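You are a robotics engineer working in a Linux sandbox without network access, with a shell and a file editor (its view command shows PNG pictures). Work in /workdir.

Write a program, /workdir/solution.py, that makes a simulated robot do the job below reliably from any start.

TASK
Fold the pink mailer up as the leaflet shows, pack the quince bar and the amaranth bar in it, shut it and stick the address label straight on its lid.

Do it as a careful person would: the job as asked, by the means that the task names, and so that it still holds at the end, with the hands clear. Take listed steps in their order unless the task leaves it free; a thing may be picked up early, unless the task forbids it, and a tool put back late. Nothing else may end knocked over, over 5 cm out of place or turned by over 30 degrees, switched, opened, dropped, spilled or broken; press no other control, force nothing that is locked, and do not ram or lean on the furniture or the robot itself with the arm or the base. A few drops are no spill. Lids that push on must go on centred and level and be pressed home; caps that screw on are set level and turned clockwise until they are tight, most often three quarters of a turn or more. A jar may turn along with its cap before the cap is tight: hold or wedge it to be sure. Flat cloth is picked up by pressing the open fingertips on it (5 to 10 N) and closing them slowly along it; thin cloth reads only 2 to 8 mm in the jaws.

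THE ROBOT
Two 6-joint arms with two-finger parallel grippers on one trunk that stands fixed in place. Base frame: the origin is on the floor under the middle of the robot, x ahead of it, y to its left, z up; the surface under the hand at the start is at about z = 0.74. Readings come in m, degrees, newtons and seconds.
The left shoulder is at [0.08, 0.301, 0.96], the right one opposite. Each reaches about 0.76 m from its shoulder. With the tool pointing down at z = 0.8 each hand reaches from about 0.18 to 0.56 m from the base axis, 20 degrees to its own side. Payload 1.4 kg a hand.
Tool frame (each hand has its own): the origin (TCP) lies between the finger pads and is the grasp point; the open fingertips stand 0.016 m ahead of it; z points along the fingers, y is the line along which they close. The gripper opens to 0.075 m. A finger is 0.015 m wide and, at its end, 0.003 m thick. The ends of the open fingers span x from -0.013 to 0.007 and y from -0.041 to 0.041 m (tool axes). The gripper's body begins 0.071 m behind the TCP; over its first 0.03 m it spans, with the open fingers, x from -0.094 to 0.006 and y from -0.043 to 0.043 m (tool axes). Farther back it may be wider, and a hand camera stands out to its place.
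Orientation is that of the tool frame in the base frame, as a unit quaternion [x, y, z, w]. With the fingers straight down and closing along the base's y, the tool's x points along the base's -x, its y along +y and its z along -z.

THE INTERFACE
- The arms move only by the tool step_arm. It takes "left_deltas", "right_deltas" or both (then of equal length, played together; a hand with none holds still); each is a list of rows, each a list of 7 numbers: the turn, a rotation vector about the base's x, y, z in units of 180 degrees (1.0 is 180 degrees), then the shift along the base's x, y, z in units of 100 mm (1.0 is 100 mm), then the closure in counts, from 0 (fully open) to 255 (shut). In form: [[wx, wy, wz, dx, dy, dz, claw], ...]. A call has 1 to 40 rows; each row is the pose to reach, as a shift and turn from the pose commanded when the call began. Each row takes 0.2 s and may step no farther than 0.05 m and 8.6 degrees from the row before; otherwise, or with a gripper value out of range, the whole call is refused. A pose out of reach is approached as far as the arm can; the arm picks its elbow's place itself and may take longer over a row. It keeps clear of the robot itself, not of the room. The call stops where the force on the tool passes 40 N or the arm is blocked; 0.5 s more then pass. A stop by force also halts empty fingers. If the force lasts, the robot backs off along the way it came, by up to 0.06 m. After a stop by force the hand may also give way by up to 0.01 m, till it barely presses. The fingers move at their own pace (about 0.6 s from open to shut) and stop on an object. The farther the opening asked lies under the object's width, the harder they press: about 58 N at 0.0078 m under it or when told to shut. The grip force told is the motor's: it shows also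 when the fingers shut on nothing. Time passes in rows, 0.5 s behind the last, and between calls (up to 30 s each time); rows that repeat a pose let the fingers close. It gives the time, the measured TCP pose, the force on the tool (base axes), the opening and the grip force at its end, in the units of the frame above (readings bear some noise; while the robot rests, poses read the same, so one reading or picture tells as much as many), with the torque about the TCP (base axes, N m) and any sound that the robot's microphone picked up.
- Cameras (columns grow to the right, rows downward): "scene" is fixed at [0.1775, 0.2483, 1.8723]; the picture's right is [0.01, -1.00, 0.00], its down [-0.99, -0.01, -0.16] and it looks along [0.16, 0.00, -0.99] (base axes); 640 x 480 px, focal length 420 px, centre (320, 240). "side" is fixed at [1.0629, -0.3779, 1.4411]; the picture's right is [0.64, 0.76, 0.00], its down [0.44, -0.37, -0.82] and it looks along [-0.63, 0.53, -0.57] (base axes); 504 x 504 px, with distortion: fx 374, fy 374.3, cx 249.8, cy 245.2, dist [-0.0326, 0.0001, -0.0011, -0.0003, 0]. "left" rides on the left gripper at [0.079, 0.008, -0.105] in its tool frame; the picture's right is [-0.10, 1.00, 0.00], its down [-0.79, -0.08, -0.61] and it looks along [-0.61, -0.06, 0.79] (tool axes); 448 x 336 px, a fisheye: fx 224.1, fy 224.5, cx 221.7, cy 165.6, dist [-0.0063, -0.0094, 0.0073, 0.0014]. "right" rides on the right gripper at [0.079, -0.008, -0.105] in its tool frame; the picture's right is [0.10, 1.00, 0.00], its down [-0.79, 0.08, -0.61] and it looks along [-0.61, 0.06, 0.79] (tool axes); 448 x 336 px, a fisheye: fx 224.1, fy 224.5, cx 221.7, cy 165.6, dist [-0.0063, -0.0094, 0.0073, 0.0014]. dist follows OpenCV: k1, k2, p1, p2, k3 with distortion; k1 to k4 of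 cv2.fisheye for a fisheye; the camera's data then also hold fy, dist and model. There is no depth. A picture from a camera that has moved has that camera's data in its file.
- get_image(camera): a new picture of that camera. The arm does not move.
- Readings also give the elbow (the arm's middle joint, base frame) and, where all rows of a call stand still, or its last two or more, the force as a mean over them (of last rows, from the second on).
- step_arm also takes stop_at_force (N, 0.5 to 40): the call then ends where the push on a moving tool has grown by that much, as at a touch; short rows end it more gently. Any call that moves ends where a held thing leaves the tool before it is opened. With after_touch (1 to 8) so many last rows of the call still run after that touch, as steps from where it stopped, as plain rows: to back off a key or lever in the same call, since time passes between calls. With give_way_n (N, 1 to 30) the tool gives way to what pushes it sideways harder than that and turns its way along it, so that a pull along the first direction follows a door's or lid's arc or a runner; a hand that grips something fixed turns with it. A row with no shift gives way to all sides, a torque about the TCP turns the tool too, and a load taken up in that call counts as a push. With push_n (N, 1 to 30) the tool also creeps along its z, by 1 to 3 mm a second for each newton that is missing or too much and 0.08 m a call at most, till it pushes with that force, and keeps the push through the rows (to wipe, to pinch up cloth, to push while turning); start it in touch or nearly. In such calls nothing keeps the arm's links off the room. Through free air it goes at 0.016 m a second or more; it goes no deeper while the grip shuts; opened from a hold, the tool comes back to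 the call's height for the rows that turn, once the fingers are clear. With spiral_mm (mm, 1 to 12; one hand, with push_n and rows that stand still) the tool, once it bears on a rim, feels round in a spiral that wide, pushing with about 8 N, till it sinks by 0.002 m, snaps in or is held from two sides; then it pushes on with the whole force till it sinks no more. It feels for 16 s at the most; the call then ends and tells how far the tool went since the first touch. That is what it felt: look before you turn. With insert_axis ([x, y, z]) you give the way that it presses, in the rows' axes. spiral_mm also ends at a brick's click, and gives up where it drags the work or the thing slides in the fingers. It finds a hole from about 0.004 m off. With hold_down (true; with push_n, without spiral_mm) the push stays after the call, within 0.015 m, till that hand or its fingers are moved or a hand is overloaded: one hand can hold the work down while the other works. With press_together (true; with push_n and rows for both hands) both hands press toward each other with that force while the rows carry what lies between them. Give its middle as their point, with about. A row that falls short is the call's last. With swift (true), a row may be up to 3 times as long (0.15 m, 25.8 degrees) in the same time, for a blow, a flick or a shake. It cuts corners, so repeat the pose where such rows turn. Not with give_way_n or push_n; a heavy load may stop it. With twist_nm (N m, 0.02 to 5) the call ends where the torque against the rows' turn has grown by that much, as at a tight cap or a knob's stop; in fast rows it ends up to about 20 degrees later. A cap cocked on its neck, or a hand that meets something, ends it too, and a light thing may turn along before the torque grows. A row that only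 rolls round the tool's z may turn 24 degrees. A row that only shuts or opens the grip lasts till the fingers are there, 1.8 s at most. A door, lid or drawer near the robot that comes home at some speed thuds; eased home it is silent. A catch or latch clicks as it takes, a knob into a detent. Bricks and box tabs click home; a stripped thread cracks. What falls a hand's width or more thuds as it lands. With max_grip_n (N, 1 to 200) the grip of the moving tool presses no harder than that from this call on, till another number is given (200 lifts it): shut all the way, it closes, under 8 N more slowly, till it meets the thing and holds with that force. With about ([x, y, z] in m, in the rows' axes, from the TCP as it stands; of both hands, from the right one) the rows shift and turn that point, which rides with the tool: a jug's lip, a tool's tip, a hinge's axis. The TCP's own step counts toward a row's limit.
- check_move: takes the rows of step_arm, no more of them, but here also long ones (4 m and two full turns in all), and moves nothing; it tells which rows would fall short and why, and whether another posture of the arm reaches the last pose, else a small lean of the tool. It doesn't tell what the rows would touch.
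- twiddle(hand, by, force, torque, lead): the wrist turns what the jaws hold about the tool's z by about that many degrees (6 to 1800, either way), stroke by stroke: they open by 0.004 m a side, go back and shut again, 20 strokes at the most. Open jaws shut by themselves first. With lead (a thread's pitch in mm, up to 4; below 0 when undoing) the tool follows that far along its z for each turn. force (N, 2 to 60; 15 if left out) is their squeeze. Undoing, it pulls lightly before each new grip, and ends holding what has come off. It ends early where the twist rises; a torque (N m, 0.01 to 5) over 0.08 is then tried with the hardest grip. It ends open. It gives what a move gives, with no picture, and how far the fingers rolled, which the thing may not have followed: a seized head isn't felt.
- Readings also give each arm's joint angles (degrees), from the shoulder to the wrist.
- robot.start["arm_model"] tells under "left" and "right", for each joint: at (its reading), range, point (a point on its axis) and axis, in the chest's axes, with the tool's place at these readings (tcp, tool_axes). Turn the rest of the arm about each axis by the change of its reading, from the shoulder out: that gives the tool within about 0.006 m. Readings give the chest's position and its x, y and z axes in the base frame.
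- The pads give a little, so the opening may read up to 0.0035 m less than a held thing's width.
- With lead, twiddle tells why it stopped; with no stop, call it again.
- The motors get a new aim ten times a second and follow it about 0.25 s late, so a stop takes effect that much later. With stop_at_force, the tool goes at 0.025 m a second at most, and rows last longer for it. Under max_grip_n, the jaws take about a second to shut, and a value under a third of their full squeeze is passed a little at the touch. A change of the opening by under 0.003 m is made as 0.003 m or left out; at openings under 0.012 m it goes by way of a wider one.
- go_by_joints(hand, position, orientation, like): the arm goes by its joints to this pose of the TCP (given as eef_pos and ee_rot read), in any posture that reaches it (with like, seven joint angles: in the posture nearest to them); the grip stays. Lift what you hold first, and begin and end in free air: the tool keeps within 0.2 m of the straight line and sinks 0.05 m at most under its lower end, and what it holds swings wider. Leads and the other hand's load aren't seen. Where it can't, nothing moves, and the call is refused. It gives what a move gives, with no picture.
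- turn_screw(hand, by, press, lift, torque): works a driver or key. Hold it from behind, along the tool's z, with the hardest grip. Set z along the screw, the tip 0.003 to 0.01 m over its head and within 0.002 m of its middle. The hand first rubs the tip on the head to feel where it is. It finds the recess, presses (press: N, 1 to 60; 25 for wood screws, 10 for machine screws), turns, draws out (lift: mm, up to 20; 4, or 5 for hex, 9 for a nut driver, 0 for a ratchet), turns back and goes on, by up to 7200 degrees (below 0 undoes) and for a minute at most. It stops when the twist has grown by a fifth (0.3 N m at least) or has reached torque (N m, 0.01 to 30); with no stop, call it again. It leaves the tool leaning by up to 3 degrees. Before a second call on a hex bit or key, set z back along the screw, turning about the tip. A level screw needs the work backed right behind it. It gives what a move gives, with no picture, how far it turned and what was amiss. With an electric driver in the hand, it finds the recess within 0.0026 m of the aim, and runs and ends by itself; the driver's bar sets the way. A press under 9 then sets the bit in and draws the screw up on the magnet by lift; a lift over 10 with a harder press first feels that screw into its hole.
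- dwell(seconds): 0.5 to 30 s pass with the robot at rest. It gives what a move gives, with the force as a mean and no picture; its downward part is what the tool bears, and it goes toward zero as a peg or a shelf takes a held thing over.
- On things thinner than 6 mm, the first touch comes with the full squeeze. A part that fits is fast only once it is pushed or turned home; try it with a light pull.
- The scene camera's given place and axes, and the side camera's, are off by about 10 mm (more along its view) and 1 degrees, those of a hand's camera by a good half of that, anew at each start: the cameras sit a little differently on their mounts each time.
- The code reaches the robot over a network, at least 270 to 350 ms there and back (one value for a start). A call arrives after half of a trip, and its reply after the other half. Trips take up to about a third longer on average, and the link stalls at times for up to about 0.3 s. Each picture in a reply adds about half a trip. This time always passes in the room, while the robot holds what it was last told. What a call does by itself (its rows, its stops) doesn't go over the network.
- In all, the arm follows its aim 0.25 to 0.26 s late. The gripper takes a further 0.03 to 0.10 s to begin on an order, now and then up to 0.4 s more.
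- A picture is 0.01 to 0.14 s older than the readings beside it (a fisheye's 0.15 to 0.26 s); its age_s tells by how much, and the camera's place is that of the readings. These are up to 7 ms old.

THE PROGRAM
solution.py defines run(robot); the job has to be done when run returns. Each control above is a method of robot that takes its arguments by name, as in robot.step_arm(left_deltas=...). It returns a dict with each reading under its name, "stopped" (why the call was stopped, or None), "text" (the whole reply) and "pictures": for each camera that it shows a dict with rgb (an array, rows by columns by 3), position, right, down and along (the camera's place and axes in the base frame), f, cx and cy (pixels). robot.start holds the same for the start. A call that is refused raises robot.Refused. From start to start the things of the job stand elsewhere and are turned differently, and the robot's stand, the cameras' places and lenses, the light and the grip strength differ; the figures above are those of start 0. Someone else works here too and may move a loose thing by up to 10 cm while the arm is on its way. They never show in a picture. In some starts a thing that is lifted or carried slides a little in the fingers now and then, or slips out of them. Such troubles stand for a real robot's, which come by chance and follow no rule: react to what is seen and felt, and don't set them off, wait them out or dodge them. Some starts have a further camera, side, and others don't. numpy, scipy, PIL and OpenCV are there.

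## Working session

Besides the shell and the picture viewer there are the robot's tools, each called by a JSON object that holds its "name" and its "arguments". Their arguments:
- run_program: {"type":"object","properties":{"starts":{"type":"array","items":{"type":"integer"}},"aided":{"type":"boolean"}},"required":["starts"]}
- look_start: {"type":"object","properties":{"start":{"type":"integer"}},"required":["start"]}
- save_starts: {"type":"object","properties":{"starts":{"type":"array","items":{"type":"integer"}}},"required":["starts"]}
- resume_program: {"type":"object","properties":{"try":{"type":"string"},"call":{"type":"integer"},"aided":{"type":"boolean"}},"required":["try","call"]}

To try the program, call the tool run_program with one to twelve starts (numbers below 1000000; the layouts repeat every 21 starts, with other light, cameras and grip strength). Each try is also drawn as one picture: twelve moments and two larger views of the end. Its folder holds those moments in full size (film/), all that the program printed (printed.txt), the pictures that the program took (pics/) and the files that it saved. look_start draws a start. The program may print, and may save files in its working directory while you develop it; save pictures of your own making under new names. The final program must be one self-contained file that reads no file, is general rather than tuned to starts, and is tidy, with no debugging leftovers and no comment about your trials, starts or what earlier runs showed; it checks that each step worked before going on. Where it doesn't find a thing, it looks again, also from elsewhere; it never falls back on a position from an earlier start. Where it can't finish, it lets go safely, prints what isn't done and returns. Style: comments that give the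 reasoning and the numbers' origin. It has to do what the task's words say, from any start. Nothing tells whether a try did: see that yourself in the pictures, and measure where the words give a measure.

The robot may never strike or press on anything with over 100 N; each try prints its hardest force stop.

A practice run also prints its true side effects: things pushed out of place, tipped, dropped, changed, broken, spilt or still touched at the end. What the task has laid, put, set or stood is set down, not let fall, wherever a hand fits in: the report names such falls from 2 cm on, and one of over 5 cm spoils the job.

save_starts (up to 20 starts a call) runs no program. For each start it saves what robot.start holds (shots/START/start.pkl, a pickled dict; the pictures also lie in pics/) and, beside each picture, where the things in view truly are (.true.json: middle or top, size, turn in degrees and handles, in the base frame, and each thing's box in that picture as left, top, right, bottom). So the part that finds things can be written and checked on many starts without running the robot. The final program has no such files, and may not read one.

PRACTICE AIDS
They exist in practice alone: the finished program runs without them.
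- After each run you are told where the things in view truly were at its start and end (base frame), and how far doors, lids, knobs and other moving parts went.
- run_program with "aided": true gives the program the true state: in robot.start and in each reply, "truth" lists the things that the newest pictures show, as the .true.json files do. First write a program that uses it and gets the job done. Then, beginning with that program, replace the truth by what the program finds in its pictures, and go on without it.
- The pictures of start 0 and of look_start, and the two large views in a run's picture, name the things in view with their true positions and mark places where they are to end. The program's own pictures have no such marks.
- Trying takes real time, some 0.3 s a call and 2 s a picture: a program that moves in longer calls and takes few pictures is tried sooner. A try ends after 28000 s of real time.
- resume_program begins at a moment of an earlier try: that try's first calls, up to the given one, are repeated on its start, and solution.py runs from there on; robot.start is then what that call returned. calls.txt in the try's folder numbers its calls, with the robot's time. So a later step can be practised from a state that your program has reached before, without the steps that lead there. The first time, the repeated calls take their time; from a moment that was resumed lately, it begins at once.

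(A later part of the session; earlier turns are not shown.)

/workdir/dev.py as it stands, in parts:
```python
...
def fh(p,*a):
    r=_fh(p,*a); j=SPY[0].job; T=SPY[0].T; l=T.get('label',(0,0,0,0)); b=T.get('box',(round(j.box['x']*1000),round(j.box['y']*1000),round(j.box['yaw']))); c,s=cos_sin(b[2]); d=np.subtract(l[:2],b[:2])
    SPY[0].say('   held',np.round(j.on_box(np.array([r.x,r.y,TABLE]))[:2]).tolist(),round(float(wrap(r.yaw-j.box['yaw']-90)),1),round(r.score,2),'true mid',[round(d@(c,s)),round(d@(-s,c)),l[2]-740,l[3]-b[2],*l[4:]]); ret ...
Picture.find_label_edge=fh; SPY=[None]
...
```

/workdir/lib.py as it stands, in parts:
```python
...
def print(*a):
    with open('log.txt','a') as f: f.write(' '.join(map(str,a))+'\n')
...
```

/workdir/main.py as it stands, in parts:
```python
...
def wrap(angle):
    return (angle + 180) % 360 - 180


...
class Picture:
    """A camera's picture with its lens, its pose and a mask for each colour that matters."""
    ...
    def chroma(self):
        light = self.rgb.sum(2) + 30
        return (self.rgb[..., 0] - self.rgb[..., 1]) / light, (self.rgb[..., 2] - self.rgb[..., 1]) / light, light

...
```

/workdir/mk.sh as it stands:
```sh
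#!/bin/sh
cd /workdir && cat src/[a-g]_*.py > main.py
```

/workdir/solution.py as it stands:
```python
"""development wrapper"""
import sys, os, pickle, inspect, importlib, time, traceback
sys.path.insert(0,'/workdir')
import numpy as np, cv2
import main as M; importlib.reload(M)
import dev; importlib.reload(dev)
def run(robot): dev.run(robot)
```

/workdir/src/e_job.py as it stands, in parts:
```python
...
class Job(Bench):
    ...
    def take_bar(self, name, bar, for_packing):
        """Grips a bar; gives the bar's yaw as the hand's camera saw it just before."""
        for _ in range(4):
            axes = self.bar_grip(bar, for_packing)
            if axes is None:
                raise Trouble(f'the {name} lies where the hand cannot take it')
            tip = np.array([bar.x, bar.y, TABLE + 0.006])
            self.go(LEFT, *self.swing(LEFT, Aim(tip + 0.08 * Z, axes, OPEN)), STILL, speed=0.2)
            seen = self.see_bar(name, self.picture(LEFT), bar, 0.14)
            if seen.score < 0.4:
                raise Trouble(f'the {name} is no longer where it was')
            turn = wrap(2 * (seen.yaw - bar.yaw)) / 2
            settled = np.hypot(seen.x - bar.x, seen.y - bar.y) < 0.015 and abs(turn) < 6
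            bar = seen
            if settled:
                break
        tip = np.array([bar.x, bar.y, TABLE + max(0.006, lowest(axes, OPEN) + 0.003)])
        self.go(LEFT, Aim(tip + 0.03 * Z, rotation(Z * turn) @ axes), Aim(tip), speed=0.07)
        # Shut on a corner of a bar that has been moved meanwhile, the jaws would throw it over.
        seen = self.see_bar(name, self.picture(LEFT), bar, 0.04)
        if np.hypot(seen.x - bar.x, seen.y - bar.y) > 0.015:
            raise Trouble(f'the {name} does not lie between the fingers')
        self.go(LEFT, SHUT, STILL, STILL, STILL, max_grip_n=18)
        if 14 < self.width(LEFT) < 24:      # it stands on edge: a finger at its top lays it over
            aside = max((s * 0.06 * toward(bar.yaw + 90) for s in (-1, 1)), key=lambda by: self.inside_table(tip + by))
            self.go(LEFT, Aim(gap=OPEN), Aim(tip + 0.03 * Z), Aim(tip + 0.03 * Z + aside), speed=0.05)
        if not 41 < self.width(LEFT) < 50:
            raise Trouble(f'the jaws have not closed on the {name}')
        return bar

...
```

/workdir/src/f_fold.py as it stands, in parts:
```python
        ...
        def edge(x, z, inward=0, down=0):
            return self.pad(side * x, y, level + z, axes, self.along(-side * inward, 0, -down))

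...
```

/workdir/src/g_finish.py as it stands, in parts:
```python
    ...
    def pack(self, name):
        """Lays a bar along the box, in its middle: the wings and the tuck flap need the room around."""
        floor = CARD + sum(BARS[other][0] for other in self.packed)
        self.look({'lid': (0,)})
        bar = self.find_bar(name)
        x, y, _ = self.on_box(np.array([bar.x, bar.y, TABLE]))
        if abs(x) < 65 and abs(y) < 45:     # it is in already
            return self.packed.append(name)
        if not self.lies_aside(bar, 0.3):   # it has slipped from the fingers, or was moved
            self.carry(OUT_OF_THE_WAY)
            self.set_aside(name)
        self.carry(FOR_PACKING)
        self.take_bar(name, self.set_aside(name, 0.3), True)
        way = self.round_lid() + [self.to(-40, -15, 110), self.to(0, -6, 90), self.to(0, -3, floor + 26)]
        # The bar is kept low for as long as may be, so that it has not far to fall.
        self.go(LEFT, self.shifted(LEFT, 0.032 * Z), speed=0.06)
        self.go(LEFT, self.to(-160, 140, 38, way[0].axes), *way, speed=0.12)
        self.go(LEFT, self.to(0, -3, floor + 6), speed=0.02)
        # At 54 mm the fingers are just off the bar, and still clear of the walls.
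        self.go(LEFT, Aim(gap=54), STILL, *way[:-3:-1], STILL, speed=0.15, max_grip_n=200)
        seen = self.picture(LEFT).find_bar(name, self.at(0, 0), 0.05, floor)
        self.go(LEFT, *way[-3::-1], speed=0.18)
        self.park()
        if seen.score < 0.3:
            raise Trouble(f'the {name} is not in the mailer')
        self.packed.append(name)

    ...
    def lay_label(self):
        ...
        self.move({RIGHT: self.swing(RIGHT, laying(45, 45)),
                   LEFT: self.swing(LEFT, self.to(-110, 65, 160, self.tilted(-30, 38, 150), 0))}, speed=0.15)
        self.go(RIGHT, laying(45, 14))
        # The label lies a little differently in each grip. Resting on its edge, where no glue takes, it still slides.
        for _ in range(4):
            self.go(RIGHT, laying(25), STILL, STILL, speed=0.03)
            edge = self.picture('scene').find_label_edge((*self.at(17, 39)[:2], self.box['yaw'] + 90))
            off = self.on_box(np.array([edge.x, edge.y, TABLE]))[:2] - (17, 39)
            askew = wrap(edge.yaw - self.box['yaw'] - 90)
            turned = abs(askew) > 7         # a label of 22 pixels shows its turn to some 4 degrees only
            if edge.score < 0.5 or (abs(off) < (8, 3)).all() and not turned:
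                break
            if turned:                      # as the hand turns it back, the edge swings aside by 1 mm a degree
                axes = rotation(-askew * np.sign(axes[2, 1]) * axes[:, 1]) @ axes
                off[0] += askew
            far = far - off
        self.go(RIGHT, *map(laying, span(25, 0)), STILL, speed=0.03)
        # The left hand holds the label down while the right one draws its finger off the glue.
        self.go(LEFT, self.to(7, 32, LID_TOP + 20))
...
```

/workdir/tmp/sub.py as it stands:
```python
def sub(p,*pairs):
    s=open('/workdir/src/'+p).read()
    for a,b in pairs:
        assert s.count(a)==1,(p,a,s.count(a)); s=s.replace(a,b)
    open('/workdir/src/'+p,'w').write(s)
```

```bash
cd /workdir; grep -H 'held \[' runs/1[0-3]*/dev.log | sed 's/   held //; s/true mid/T/; s/runs.//; s/.dev.log//' | cut -c1-110 | tail -32; cat tmp/heldm.py; ls runs/140_start213/pics | grep png | tail -12 | tr '\n' ' '; python3 - <<'E'
import cv2,numpy as np,glob
d='runs/140_start210/pics/'
im=[cv2.imread(d+'316_left.png')]
sc=sorted(glob.glob(d+'*scene.png'))[-1]
im.append(cv2.resize(cv2.imread(sc),(448,336)))
d='runs/140_start213/pics/'
r=sorted(glob.glob(d+'*right.png'))
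im.append(cv2.imread(r[-2]))
cv2.imwrite('tmp/m.png',np.hstack(im))
E
```

```text
117_start31:[48.  5.  5. 84.]
126_start40:[6.0, 34.0] 7.8 0.87 T [15, 3, 94, 8, 'tilt32']
126_start40:[15.0, 41.0] 3.2 0.87 T [20, 9, 93, 2, 'tilt30']
127_start31:[15.0, 35.0] 3.2 0.84 T [17, -4, 94, -1, 'tilt34']
127_start31:[16.0, 39.0] 3.2 0.83 T [16, 0, 94, -4, 'tilt34']
127_start31:[19.0, 40.0] -9.7 0.86 T [13, 1, 95, -7, 'tilt33']
127_start31:[18.0, 37.0] 3.2 0.84 T [20, -1, 94, 1, 'tilt33']
128_start101:[20.0, 41.0] -1.4 0.88 T [23, 10, 90, 1, 'tilt27']
128_start102:[13.0, 43.0] 1.4 0.84 T [16, 9, 90, 0, 'tilt26']
128_start102:[19.0, 39.0] -1.9 0.89 T [21, 4, 89, 0, 'tilt24']
128_start108:[19.0, 54.0] -4.5 0.76 T [16, 15, 87, 0, 'tilt21']
128_start108:[15.0, 35.0] -0.6 0.9 T [15, 1, 86, 0, 'tilt19']
128_start108:[16.0, 37.0] -0.7 0.9 T [15, 2, 86, 0, 'tilt21']
128_start115:[17.0, 43.0] 3.2 0.75 T [19, 7, 91, 0, 'tilt30']
128_start115:[17.0, 39.0] 3.2 0.76 T [20, 3, 90, 0, 'tilt28']
128_start120:[13.0, 31.0] 7.8 0.81 T [21, -3, 94, 2, 'tilt49']
128_start120:[19.0, 39.0] -2.1 0.8 T [18, 6, 95, -4, 'tilt50']
129_start106:[19.0, 37.0] -1.3 0.86 T [21, 4, 89, 0, 'tilt25']
129_start107:[17.0, 30.0] -1.9 0.89 T [17, -1, 94, -1, 'tilt35']
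129_start107:[15.0, 37.0] 1.8 0.87 T [17, 6, 94, -1, 'tilt34']
129_start109:[18.0, 40.0] -0.6 0.88 T [19, 9, 91, 1, 'tilt29']
129_start110:[17.0, 37.0] 5.8 0.81 T [20, 2, 95, 1, 'tilt32']
import sys, glob, json, numpy as np, cv2, os, re
run=sys.argv[1]; rows=[]
def proj(j,p):
    d=np.array(p)-j['position']; return int(j['cx']+j['f']*(d@j['right'])/(d@j['along'])), int(j['cy']+j['f']*(d@j['down'])/(d@j['along']))
for d in sorted(glob.glob(f'runs/{run}_start*')):
    fs=sorted(glob.glob(d+'/pics/*_scene.png'))
    # held picture: the last scene picture followed by a gap of 17 numbers
    ns=[int(os.path.basename(f)[:3]) for f in fs]
    k=max(i for i in range(len(ns)-1) if ns[i+1]-ns[i]>=15)
    col=[]
    for f in (fs[k],fs[-1]):
        j=json.load(open(f[:-4]+'.json')); im=cv2.imread(f)
        u,v=proj(j,[0.39,0.06,0.82]); 
        im=cv2.copyMakeBorder(im,60,60,60,60,0); c=im[v+60-50:v+60+50,u+60-50:u+60+50]
        c=cv2.resize(c,None,fx=3,fy=3,interpolation=cv2.INTER_CUBIC); cv2.putText(c,d[-3:]+' '+os.path.basename(f)[:3],(3,15),0,0.5,(0,255,255),1); col.append(c)
    rows.append(np.vstack(col))
cv2.imwrite('tmp/m.png',np.hstack(rows))
508_scene.png 510_scene.png 511_scene.png 513_right.png 519_right.png 523_scene.png 525_scene.png 527_scene.png 544_scene.png 545_scene.png 547_right.png 548_scene.png 
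```

View /workdir/tmp/m.png

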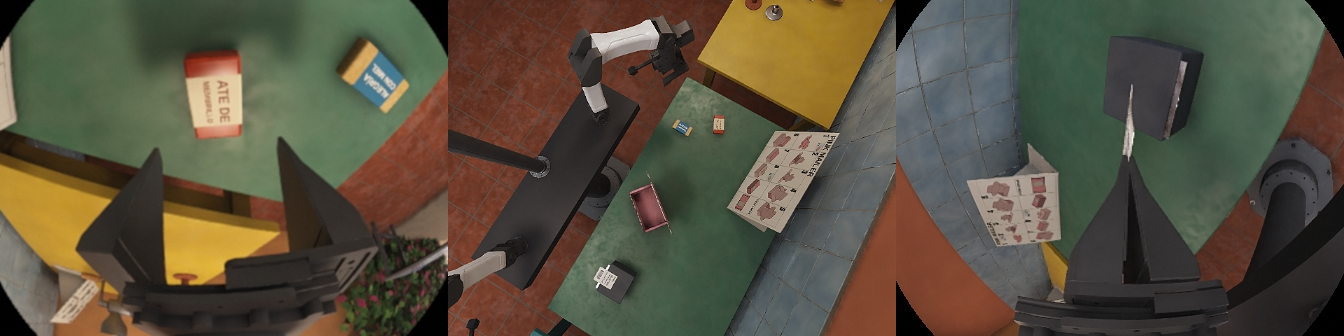

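```bash
cd /workdir; grep -h "   sees" runs/1[2-4]*/dev.log | awk '{gsub(/[\[\],]/,""); print $2, int($6/10)*10}' | sort -k1,1 -k2,2n | uniq -c | tr '\n' ';'; echo; grep -h "label=" runs/140_start207/dev.log | tail -2 | grep -o "label=.*"; sed -n 1,133p src/c_vision.py
```

```text
      1 0.04 -20;      2 0.04 0;      2 0.04 10;      7 0.04 20;      3 0.04 30;      9 0.04 40;      9 0.04 50;     14 0.04 60;     50 0.04 70;     33 0.04 80;      5 0.04 90;      7 0.14 30;      1 0.14 40;      1 0.14 70;     57 0.14 80;     77 0.14 90;
label=(398,49,811,-82,'tilt2')
label=(398,49,810,-82,'tilt3')
# ------------------------------------------------------------------------------------------ vision

BARS = {'quince bar': (20, 'red', 'cream'), 'amaranth bar': (18, 'tan', 'blue')}    # height, ends, band
FEEDER_TOP = TABLE + 0.075
Found = namedtuple('Found', 'x y yaw score')


class Picture:
    """A camera's picture with its lens, its pose and a mask for each colour that matters."""

    def __init__(self, data):
        self.lens = data
        axes = np.column_stack([data['right'], data['down'], data['along']])
        self.pose = self.told = np.array(data['position'], float), Rotation.from_matrix(axes).as_matrix()
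        self.aslant = axes[2, 2] > -0.85                    # over 32 degrees: standing and flat walls look alike
        self.reading = self.basis = self.mount = None       # a hand camera's link to its arm
        self.rgb = cv2.GaussianBlur(data['rgb'].astype(np.float32), (0, 0), 0.7)
        # The table is the white balance: its green is scaled to one fixed colour in every picture.
        red, blue, _ = self.chroma()
        table = (red < -0.03) & (blue < -0.03)
        if table.sum() > 3000:
            self.rgb *= np.float32([72, 97, 72]) / np.median(self.rgb[table], axis=0)
        red, blue, light = self.chroma()
        green = (red < -0.03) & (blue < -0.015)
        self.colour = {
            'green': green,
            'pink': (red > 0.045) & (red < 0.24) & (blue > -0.03) & (light > 170),
            'floor': (red > 0.1) & (blue < -0.035),
            'red': (red > 0.17) & (blue < -0.035),
            'tan': (red > 0.01) & (red < 0.16) & (blue < -0.085),
            'blue': (red < -0.02) & (blue > 0.012),
            'cream': (abs(red - 0.025) < 0.05) & (abs(blue + 0.045) < 0.045) & (light > 330),
            'white': (abs(red - 0.005) < 0.04) & (abs(blue + 0.02) < 0.04) & (light > 380),
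            'dark': ~green & (abs(red) < 0.05) & (light < 300)}
        # The black gripper fills a hand camera's picture from row 130 down, and tells nothing.
        self.shown = np.ones(green.shape, np.float32)
        if data.get('model') == 'fisheye':
            self.shown[130:] = ~self.colour['dark'][130:]

    def chroma(self):
        light = self.rgb.sum(2) + 30
        return (self.rgb[..., 0] - self.rgb[..., 1]) / light, (self.rgb[..., 2] - self.rgb[..., 1]) / light, light

    def any_of(self, *colours):
        return np.any([self.colour[name] for name in colours], axis=0).astype(np.float32) * self.shown

    def only(self, *colours):
        """Evidence for a thing of these colours: 1 where they show, -1 where anything else does."""
        return 2 * self.any_of(*colours) - self.shown

    def project(self, points, pose=None):
        place, axes = pose or self.pose
        x, y, z = np.moveaxis((points - place) @ axes, -1, 0)
        if self.lens.get('model') == 'fisheye':
            radius = np.hypot(x, y) + 1e-12
            angle = np.arctan2(radius, z)
            scale = angle * np.polyval([*self.lens['dist'][::-1], 1], np.minimum(angle, 1.4) ** 2) / radius
        else:
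            scale = 1 / np.maximum(z, 1e-3)
        return np.stack([self.lens['f'] * x * scale + self.lens['cx'],
                         self.lens.get('fy', self.lens['f']) * y * scale + self.lens['cy']], -1)

    def on_plane(self, image, plane, cells, step):
        """The image as it lies on the plane z = 0 of a pose, `cells` steps to each side of its origin."""
        line = np.arange(-cells, cells + 1) * step
        points = plane[0] + line[None, :, None] * plane[1][:, 0] + line[:, None, None] * plane[1][:, 1]
        pixels = self.project(points).astype(np.float32)
        return cv2.remap(image, pixels[..., 0], pixels[..., 1], cv2.INTER_LINEAR)

    def match(self, layers, plane, reach, yaws, step):
        """Slides and turns a thing over a plane to where it covers the most evidence.

        Each layer is an evidence image and the polygons of the thing that should cover it. Gives the
        shift and turn in the plane, and the mean evidence there.
        """
        eye = compose(inverse(plane), self.pose)[0]

        def shadow(points, yaw):
            points = points @ rotation(Z * yaw).T
            return (eye + (points - eye) * (eye[2] / np.maximum(eye[2] - points[:, 2:], 0.02)))[:, :2] / step

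        corners = np.concatenate([polygon for _, polygons in layers for polygon in polygons])
        half = int(max(abs(shadow(corners, yaw)).max() for yaw in yaws)) + 2
        slack = round(reach / step)
        views = [self.on_plane(image, plane, half + slack, step) for image, _ in layers]
        best = Found(0, 0, 0, -np.inf)
        for yaw in yaws:
            means = []
            for view, (_, polygons) in zip(views, layers):
                mask = np.zeros((2 * half + 1,) * 2, np.uint8)
                for polygon in polygons:
                    outline = np.round((shadow(polygon, yaw) + half) * 8).astype(np.int32)
                    cv2.fillPoly(mask, [outline if len(outline) > 8 else cv2.convexHull(outline)], 1, shift=3)
                means.append(cv2.matchTemplate(view, np.float32(mask / mask.sum()), cv2.TM_CCORR))
            # The worst layer counts most, so that a wide patch of one colour does not pass for the thing.
            _, score, _, (column, row) = cv2.minMaxLoc(0.6 * np.mean(means, 0) + 0.4 * np.min(means, 0))
            if score > best.score:
                best = Found((column - slack) * step, (row - slack) * step, yaw, score)
        return best

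    def find(self, layers, height, near, reach, turn, step=0.003):
        """A level thing within `reach` and `turn` of near = (x, y, yaw): first coarsely, then finely."""
        x, y, yaw = near[:3]
        for reach, yaws, step in ((reach, span(-turn, turn, 5), step), (3 * step, span(-5, 5, 0.7), step / 3)):
            found = self.match(layers, standing(x, y, 0, height), reach, yaw + yaws, step)
            x, y, yaw = x + found.x, y + found.y, found.yaw
        return Found(x, y, wrap(yaw), found.score)

    def find_table(self):
        """The table's corners in mm: the rectangle round the wide green patches, which leaves out its legs."""
        view = np.uint8(self.on_plane(self.any_of('green'), standing(0.5, 0, 0), 200, 0.004) > 0.5)
        view = cv2.morphologyEx(view, cv2.MORPH_OPEN, np.ones((15, 15), np.uint8))
        if not view.any():
            raise Trouble('the table is not in view')
        return np.float32(cv2.boxPoints(cv2.minAreaRect(cv2.findNonZero(view))) * 4 + (-300, -800))

    def tabletop(self, corners):
        """The mask of the table with these corners."""
        rim = np.concatenate([np.linspace(a, b, 40) for a, b in zip(corners, np.roll(corners, -1, 0))]) / 1000
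        pixels = self.project(np.c_[rim, np.full(len(rim), TABLE)])
        return cv2.fillPoly(np.zeros(self.shown.shape, np.uint8), [np.int32(pixels)], 1) > 0

    def mind_table(self, corners):
        """Card in the shade is as brown as the floor; but in front of the table, no floor can show."""
        red, blue, light = self.chroma()
        self.colour['pink'] |= self.tabletop(corners) & (red > 0.045) & (blue > -0.06) & (light > 110)
        self.colour['floor'] &= ~self.colour['pink']

    def find_mailer(self, state, reach, turn):
        polygons = [polygon - Z * TABLE for polygon in faces({**state, 'x': 0, 'y': 0, 'yaw': 0})]
        evidence = self.any_of('pink') - self.any_of('green', 'floor')
        return self.find([(evidence, polygons)], TABLE, [state[key] for key in PLACE], reach, turn, 0.006)
```

```bash
cd /workdir; awk '/== stick the label/,/== check/' runs/140_start207/dev.log | tail -22 | cut -c1-150; python3 - <<'E'
import cv2,numpy as np,glob,json,main as M
def load(f):
    j=json.load(open(f[:-4]+'.json')); j['rgb']=cv2.imread(f)[...,::-1].copy(); return M.Picture(j)
p=load('runs/140_start210/pics/316_left.png')
o=np.zeros((336,448,3),np.uint8)
for n,c in (('green',(0,90,0)),('floor',(0,60,120)),('pink',(200,100,255)),('red',(0,0,255)),('cream',(150,255,255)),('white',(255,255,255))): o[p.colour[n]]=c
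crop=lambda a:cv2.resize(a[30:160,150:280],(336,336),interpolation=cv2.INTER_NEAREST)
r,b,l=p.chroma(); print([(round(float(r[y,215]),2),round(float(b[y,215]),2),int(l[y,215])) for y in range(50,140,6)])
f=sorted(glob.glob('runs/140_start207/pics/*right.png'))[-1]
cv2.imwrite('tmp/m.png',np.hstack([crop(cv2.imread('runs/140_start210/pics/316_left.png')),crop(o),cv2.resize(cv2.imread(f)[0:168,112:336],(448,336),interpolation=cv2.INTER_CUBIC)]))
E
```

```text
483 1367s lay_label:1914<stick_label R[16,-12,101]w0f3 label=(403,52,832,-82,'tilt29')
484 1367s lay_label:1915<stick_label scene 
   held [17.0, 38.0] -3.9 0.87 true mid [16, 5, 92, -1, 'tilt29']
485 1370s lay_label:1925<stick_label R[16,-17,79]w0f2 label=(402,50,820,-82,'tilt2')
486 1372s lay_label:1927<stick_label L[6,33,92]w0f3 
487 1374s press_label:1897<lay_label L[18,24,77]w0f2 
488 1376s press_label:1898<lay_label L[17,24,72]w0f11 label=(402,50,819,-82,'tilt1')
489 1379s lay_label:1929<stick_label (lf11) R[16,-45,81]w14f3 label=(398,49,811,-82,'tilt2')
490 1381s lay_label:1931<stick_label (lf11) R[150,-60,149]w14f4 
491 1383s press_label:1897<lay_label L[18,1,77]w0f2 label=(398,49,810,-82,'tilt3')
492 1385s press_label:1898<lay_label L[17,0,72]w0f10 
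493 1387s press_label:1897<lay_label L[18,-17,78]w0f3 
494 1389s press_label:1898<lay_label L[17,-18,71]w0f10 
495 1391s press_label:1897<lay_label L[18,-31,78]w0f1 
496 1393s press_label:1898<lay_label L[16,-31,71]w0f9 
497 1395s press_label:1897<lay_label L[18,35,78]w0f2 
498 1397s press_label:1898<lay_label L[17,34,72]w0f10 
499 1400s lay_label:1934<stick_label L[-110,1,170]w0f3 LI=88
500 1407s park:813<lay_label L[-503,-113,210]w0f4 R[576,-289,210]w14f5 
501 1407s from_above:928<stick_label scene 
   look {'x': 395, 'y': 69, 'yaw': -81} true (395, 67, -82) {}
== check that the lid has stayed shut (call 501)
[(0.08, -0.07, 141), (0.32, -0.08, 175), (0.2, -0.05, 320), (0.13, -0.05, 382), (0.05, -0.04, 492), (0.01, -0.06, 550), (0.0, -0.06, 564), (0.0, -0.06, 569), (0.0, -0.06, 578), (0.0, -0.06, 583), (0.0, -0.06, 582), (0.0, -0.06, 578), (0.0, -0.06, 579), (0.08, -0.05, 488), (0.12, -0.05, 435)]
```

View /workdir/tmp/m.png

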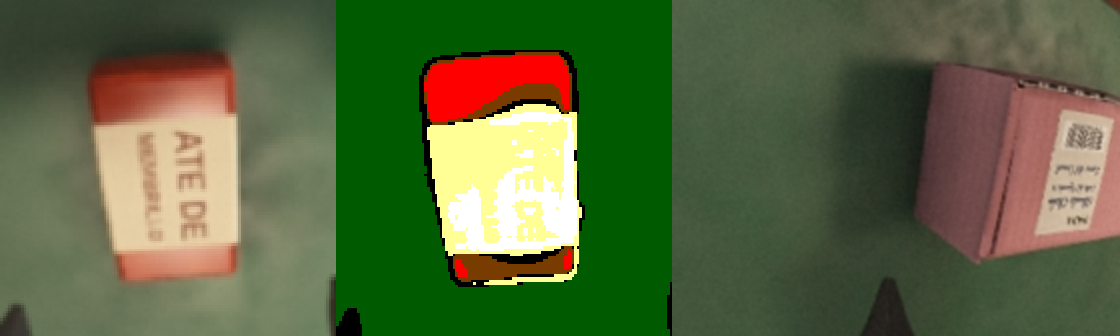

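```bash
cd /workdir/tmp; python3 - <<'E'
from sub import sub
sub('e_job.py',("""            if seen.score < 0.4:
""","""            if seen.score < 0.15:           # glare on its wrapper may halve the score; other things score under 0
"""))
sub('g_finish.py',("        if seen.score < 0.3:\n","        if seen.score < 0.15:\n"),
("""            askew = wrap(edge.yaw - self.box['yaw'] - 90)
            turned = abs(askew) > 7         # a label of 22 pixels shows its turn to some 4 degrees only
""","""            # A label of 22 pixels shows its turn to some 4 degrees, and worse where its outline is unclear.
            # So only a plain turn is taken back, and only by two thirds.
            askew = wrap(edge.yaw - self.box['yaw'] - 90) * 2 / 3
            turned = abs(askew) > 5 and edge.score > 0.8 and abs(off[1]) < 8
"""))
E
cd ..; ./mk.sh; awk '/== fold the left side/,/== fold the right/' runs/140_start205/dev.log | grep -A26 -m1 "seat_side" | cut -c1-72,168-260 | sed 's/<fold_side//'; for s in 205 206 207 208 209 210 211 212 213 214 215 216; do echo -n "$s "; for h in left right; do echo -n "$(awk "/== fold the $h side/{f=1;next} /^==/{f=0} f" runs/140_start$s/dev.log | grep -c 'seat_side:1587') $(awk "/== fold the $h side/{f=1;next} /^==/{f=0} f" runs/140_start$s/dev.log | grep -c misfit | awk '{print "lift" $1/2}') | "; done; grep -c "start_folds:1353" runs/140_start$s/dev.log; done
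```

```text
246 666s seat_side:1576 L[-74,-9,29]w35f4 (rf16) LI=60 LFE=89
247 669s seat_side:1581 L[-85,-5,18]w8f7 (rf16) LI=112 LT=68
248 672s seat_side:1585 L[-80,-7,28]w22f4 (rf16) LI=96
249 674s seat_side:1586 L[-85,-7,28]w9f2 (rf17) LI=110
250 677s seat_side:1587 L[-86,-5,26]w9f18 (rf3) STOP stopped inow lies on the row's line, as far along as the tool got box=(380,104,-90) LT=72
251 678s seat_side:1588 L[-85,-10,19]w24f3 LI=106
252 680s seat_side:1581 L[-85,-7,16]w8f6 
253 682s seat_side:1585 L[-86,-12,24]w22f5 
254 684s seat_side:1586 L[-85,-13,24]w9f1 LT=76
255 686s seat_side:1587 L[-86,-12,22]w9f14 STOP stopped in rowies on the row's line, as far along as the tool got LI=101 LT=79
256 688s seat_side:1588 L[-85,-10,18]w24f1 
257 690s seat_side:1581 L[-85,-7,14]w9f2 HEARD click 
258 692s seat_side:1585 L[-83,-11,24]w22f4 
259 694s seat_side:1586 L[-86,-10,24]w9f1 
260 697s seat_side:1587 L[-86,-10,22]w9f16 STOP stopped in rowies on the row's line, as far along as the tool got 
261 698s seat_side:1588 L[-85,-10,19]w24f2 
262 700s seat_side:1591 L[-85,-45,85]w28f3 back=89
263 702s fold_side:1620 L[-85,-13,80]w0f3 
264 706s fold_side:1621 L[-86,-14,88]w0f4 LI=85 LT=95
265 708s fold_side:1623 L[-193,-38,135]w0f4 
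266 712s fold_side:1625 R[180,-51,139]w36f4 
267 718s park:813 L[-442,-180,206]w0f2 R[649,-192,208]w36f1 
== fold the right side wall (call 267)
205 3 lift1 | 1 lift1 | 1
206 1 lift1 | 1 lift1 | 1
207 1 lift1 | 1 lift1 | 2
208 1 lift1 | 1 lift2 | 2
209 1 lift1 | 1 lift1 | 1
210 1 lift1 | 1 lift1 | 1
211 1 lift1 | 1 lift1 | 2
212 1 lift1 | 1 lift1 | 1
213 1 lift1 | 1 lift2 | 1
214 1 lift1 | 1 lift1 | 2
215 1 lift1 | 1 lift1 | 1
216 1 lift1 | 1 lift1 | 2
```

```bash
cd /workdir; ./mk.sh; cp main.py solution.py; cp main.py tmp/solution_141.py; python3 -c "import solution"
```

```text
(no output)
```

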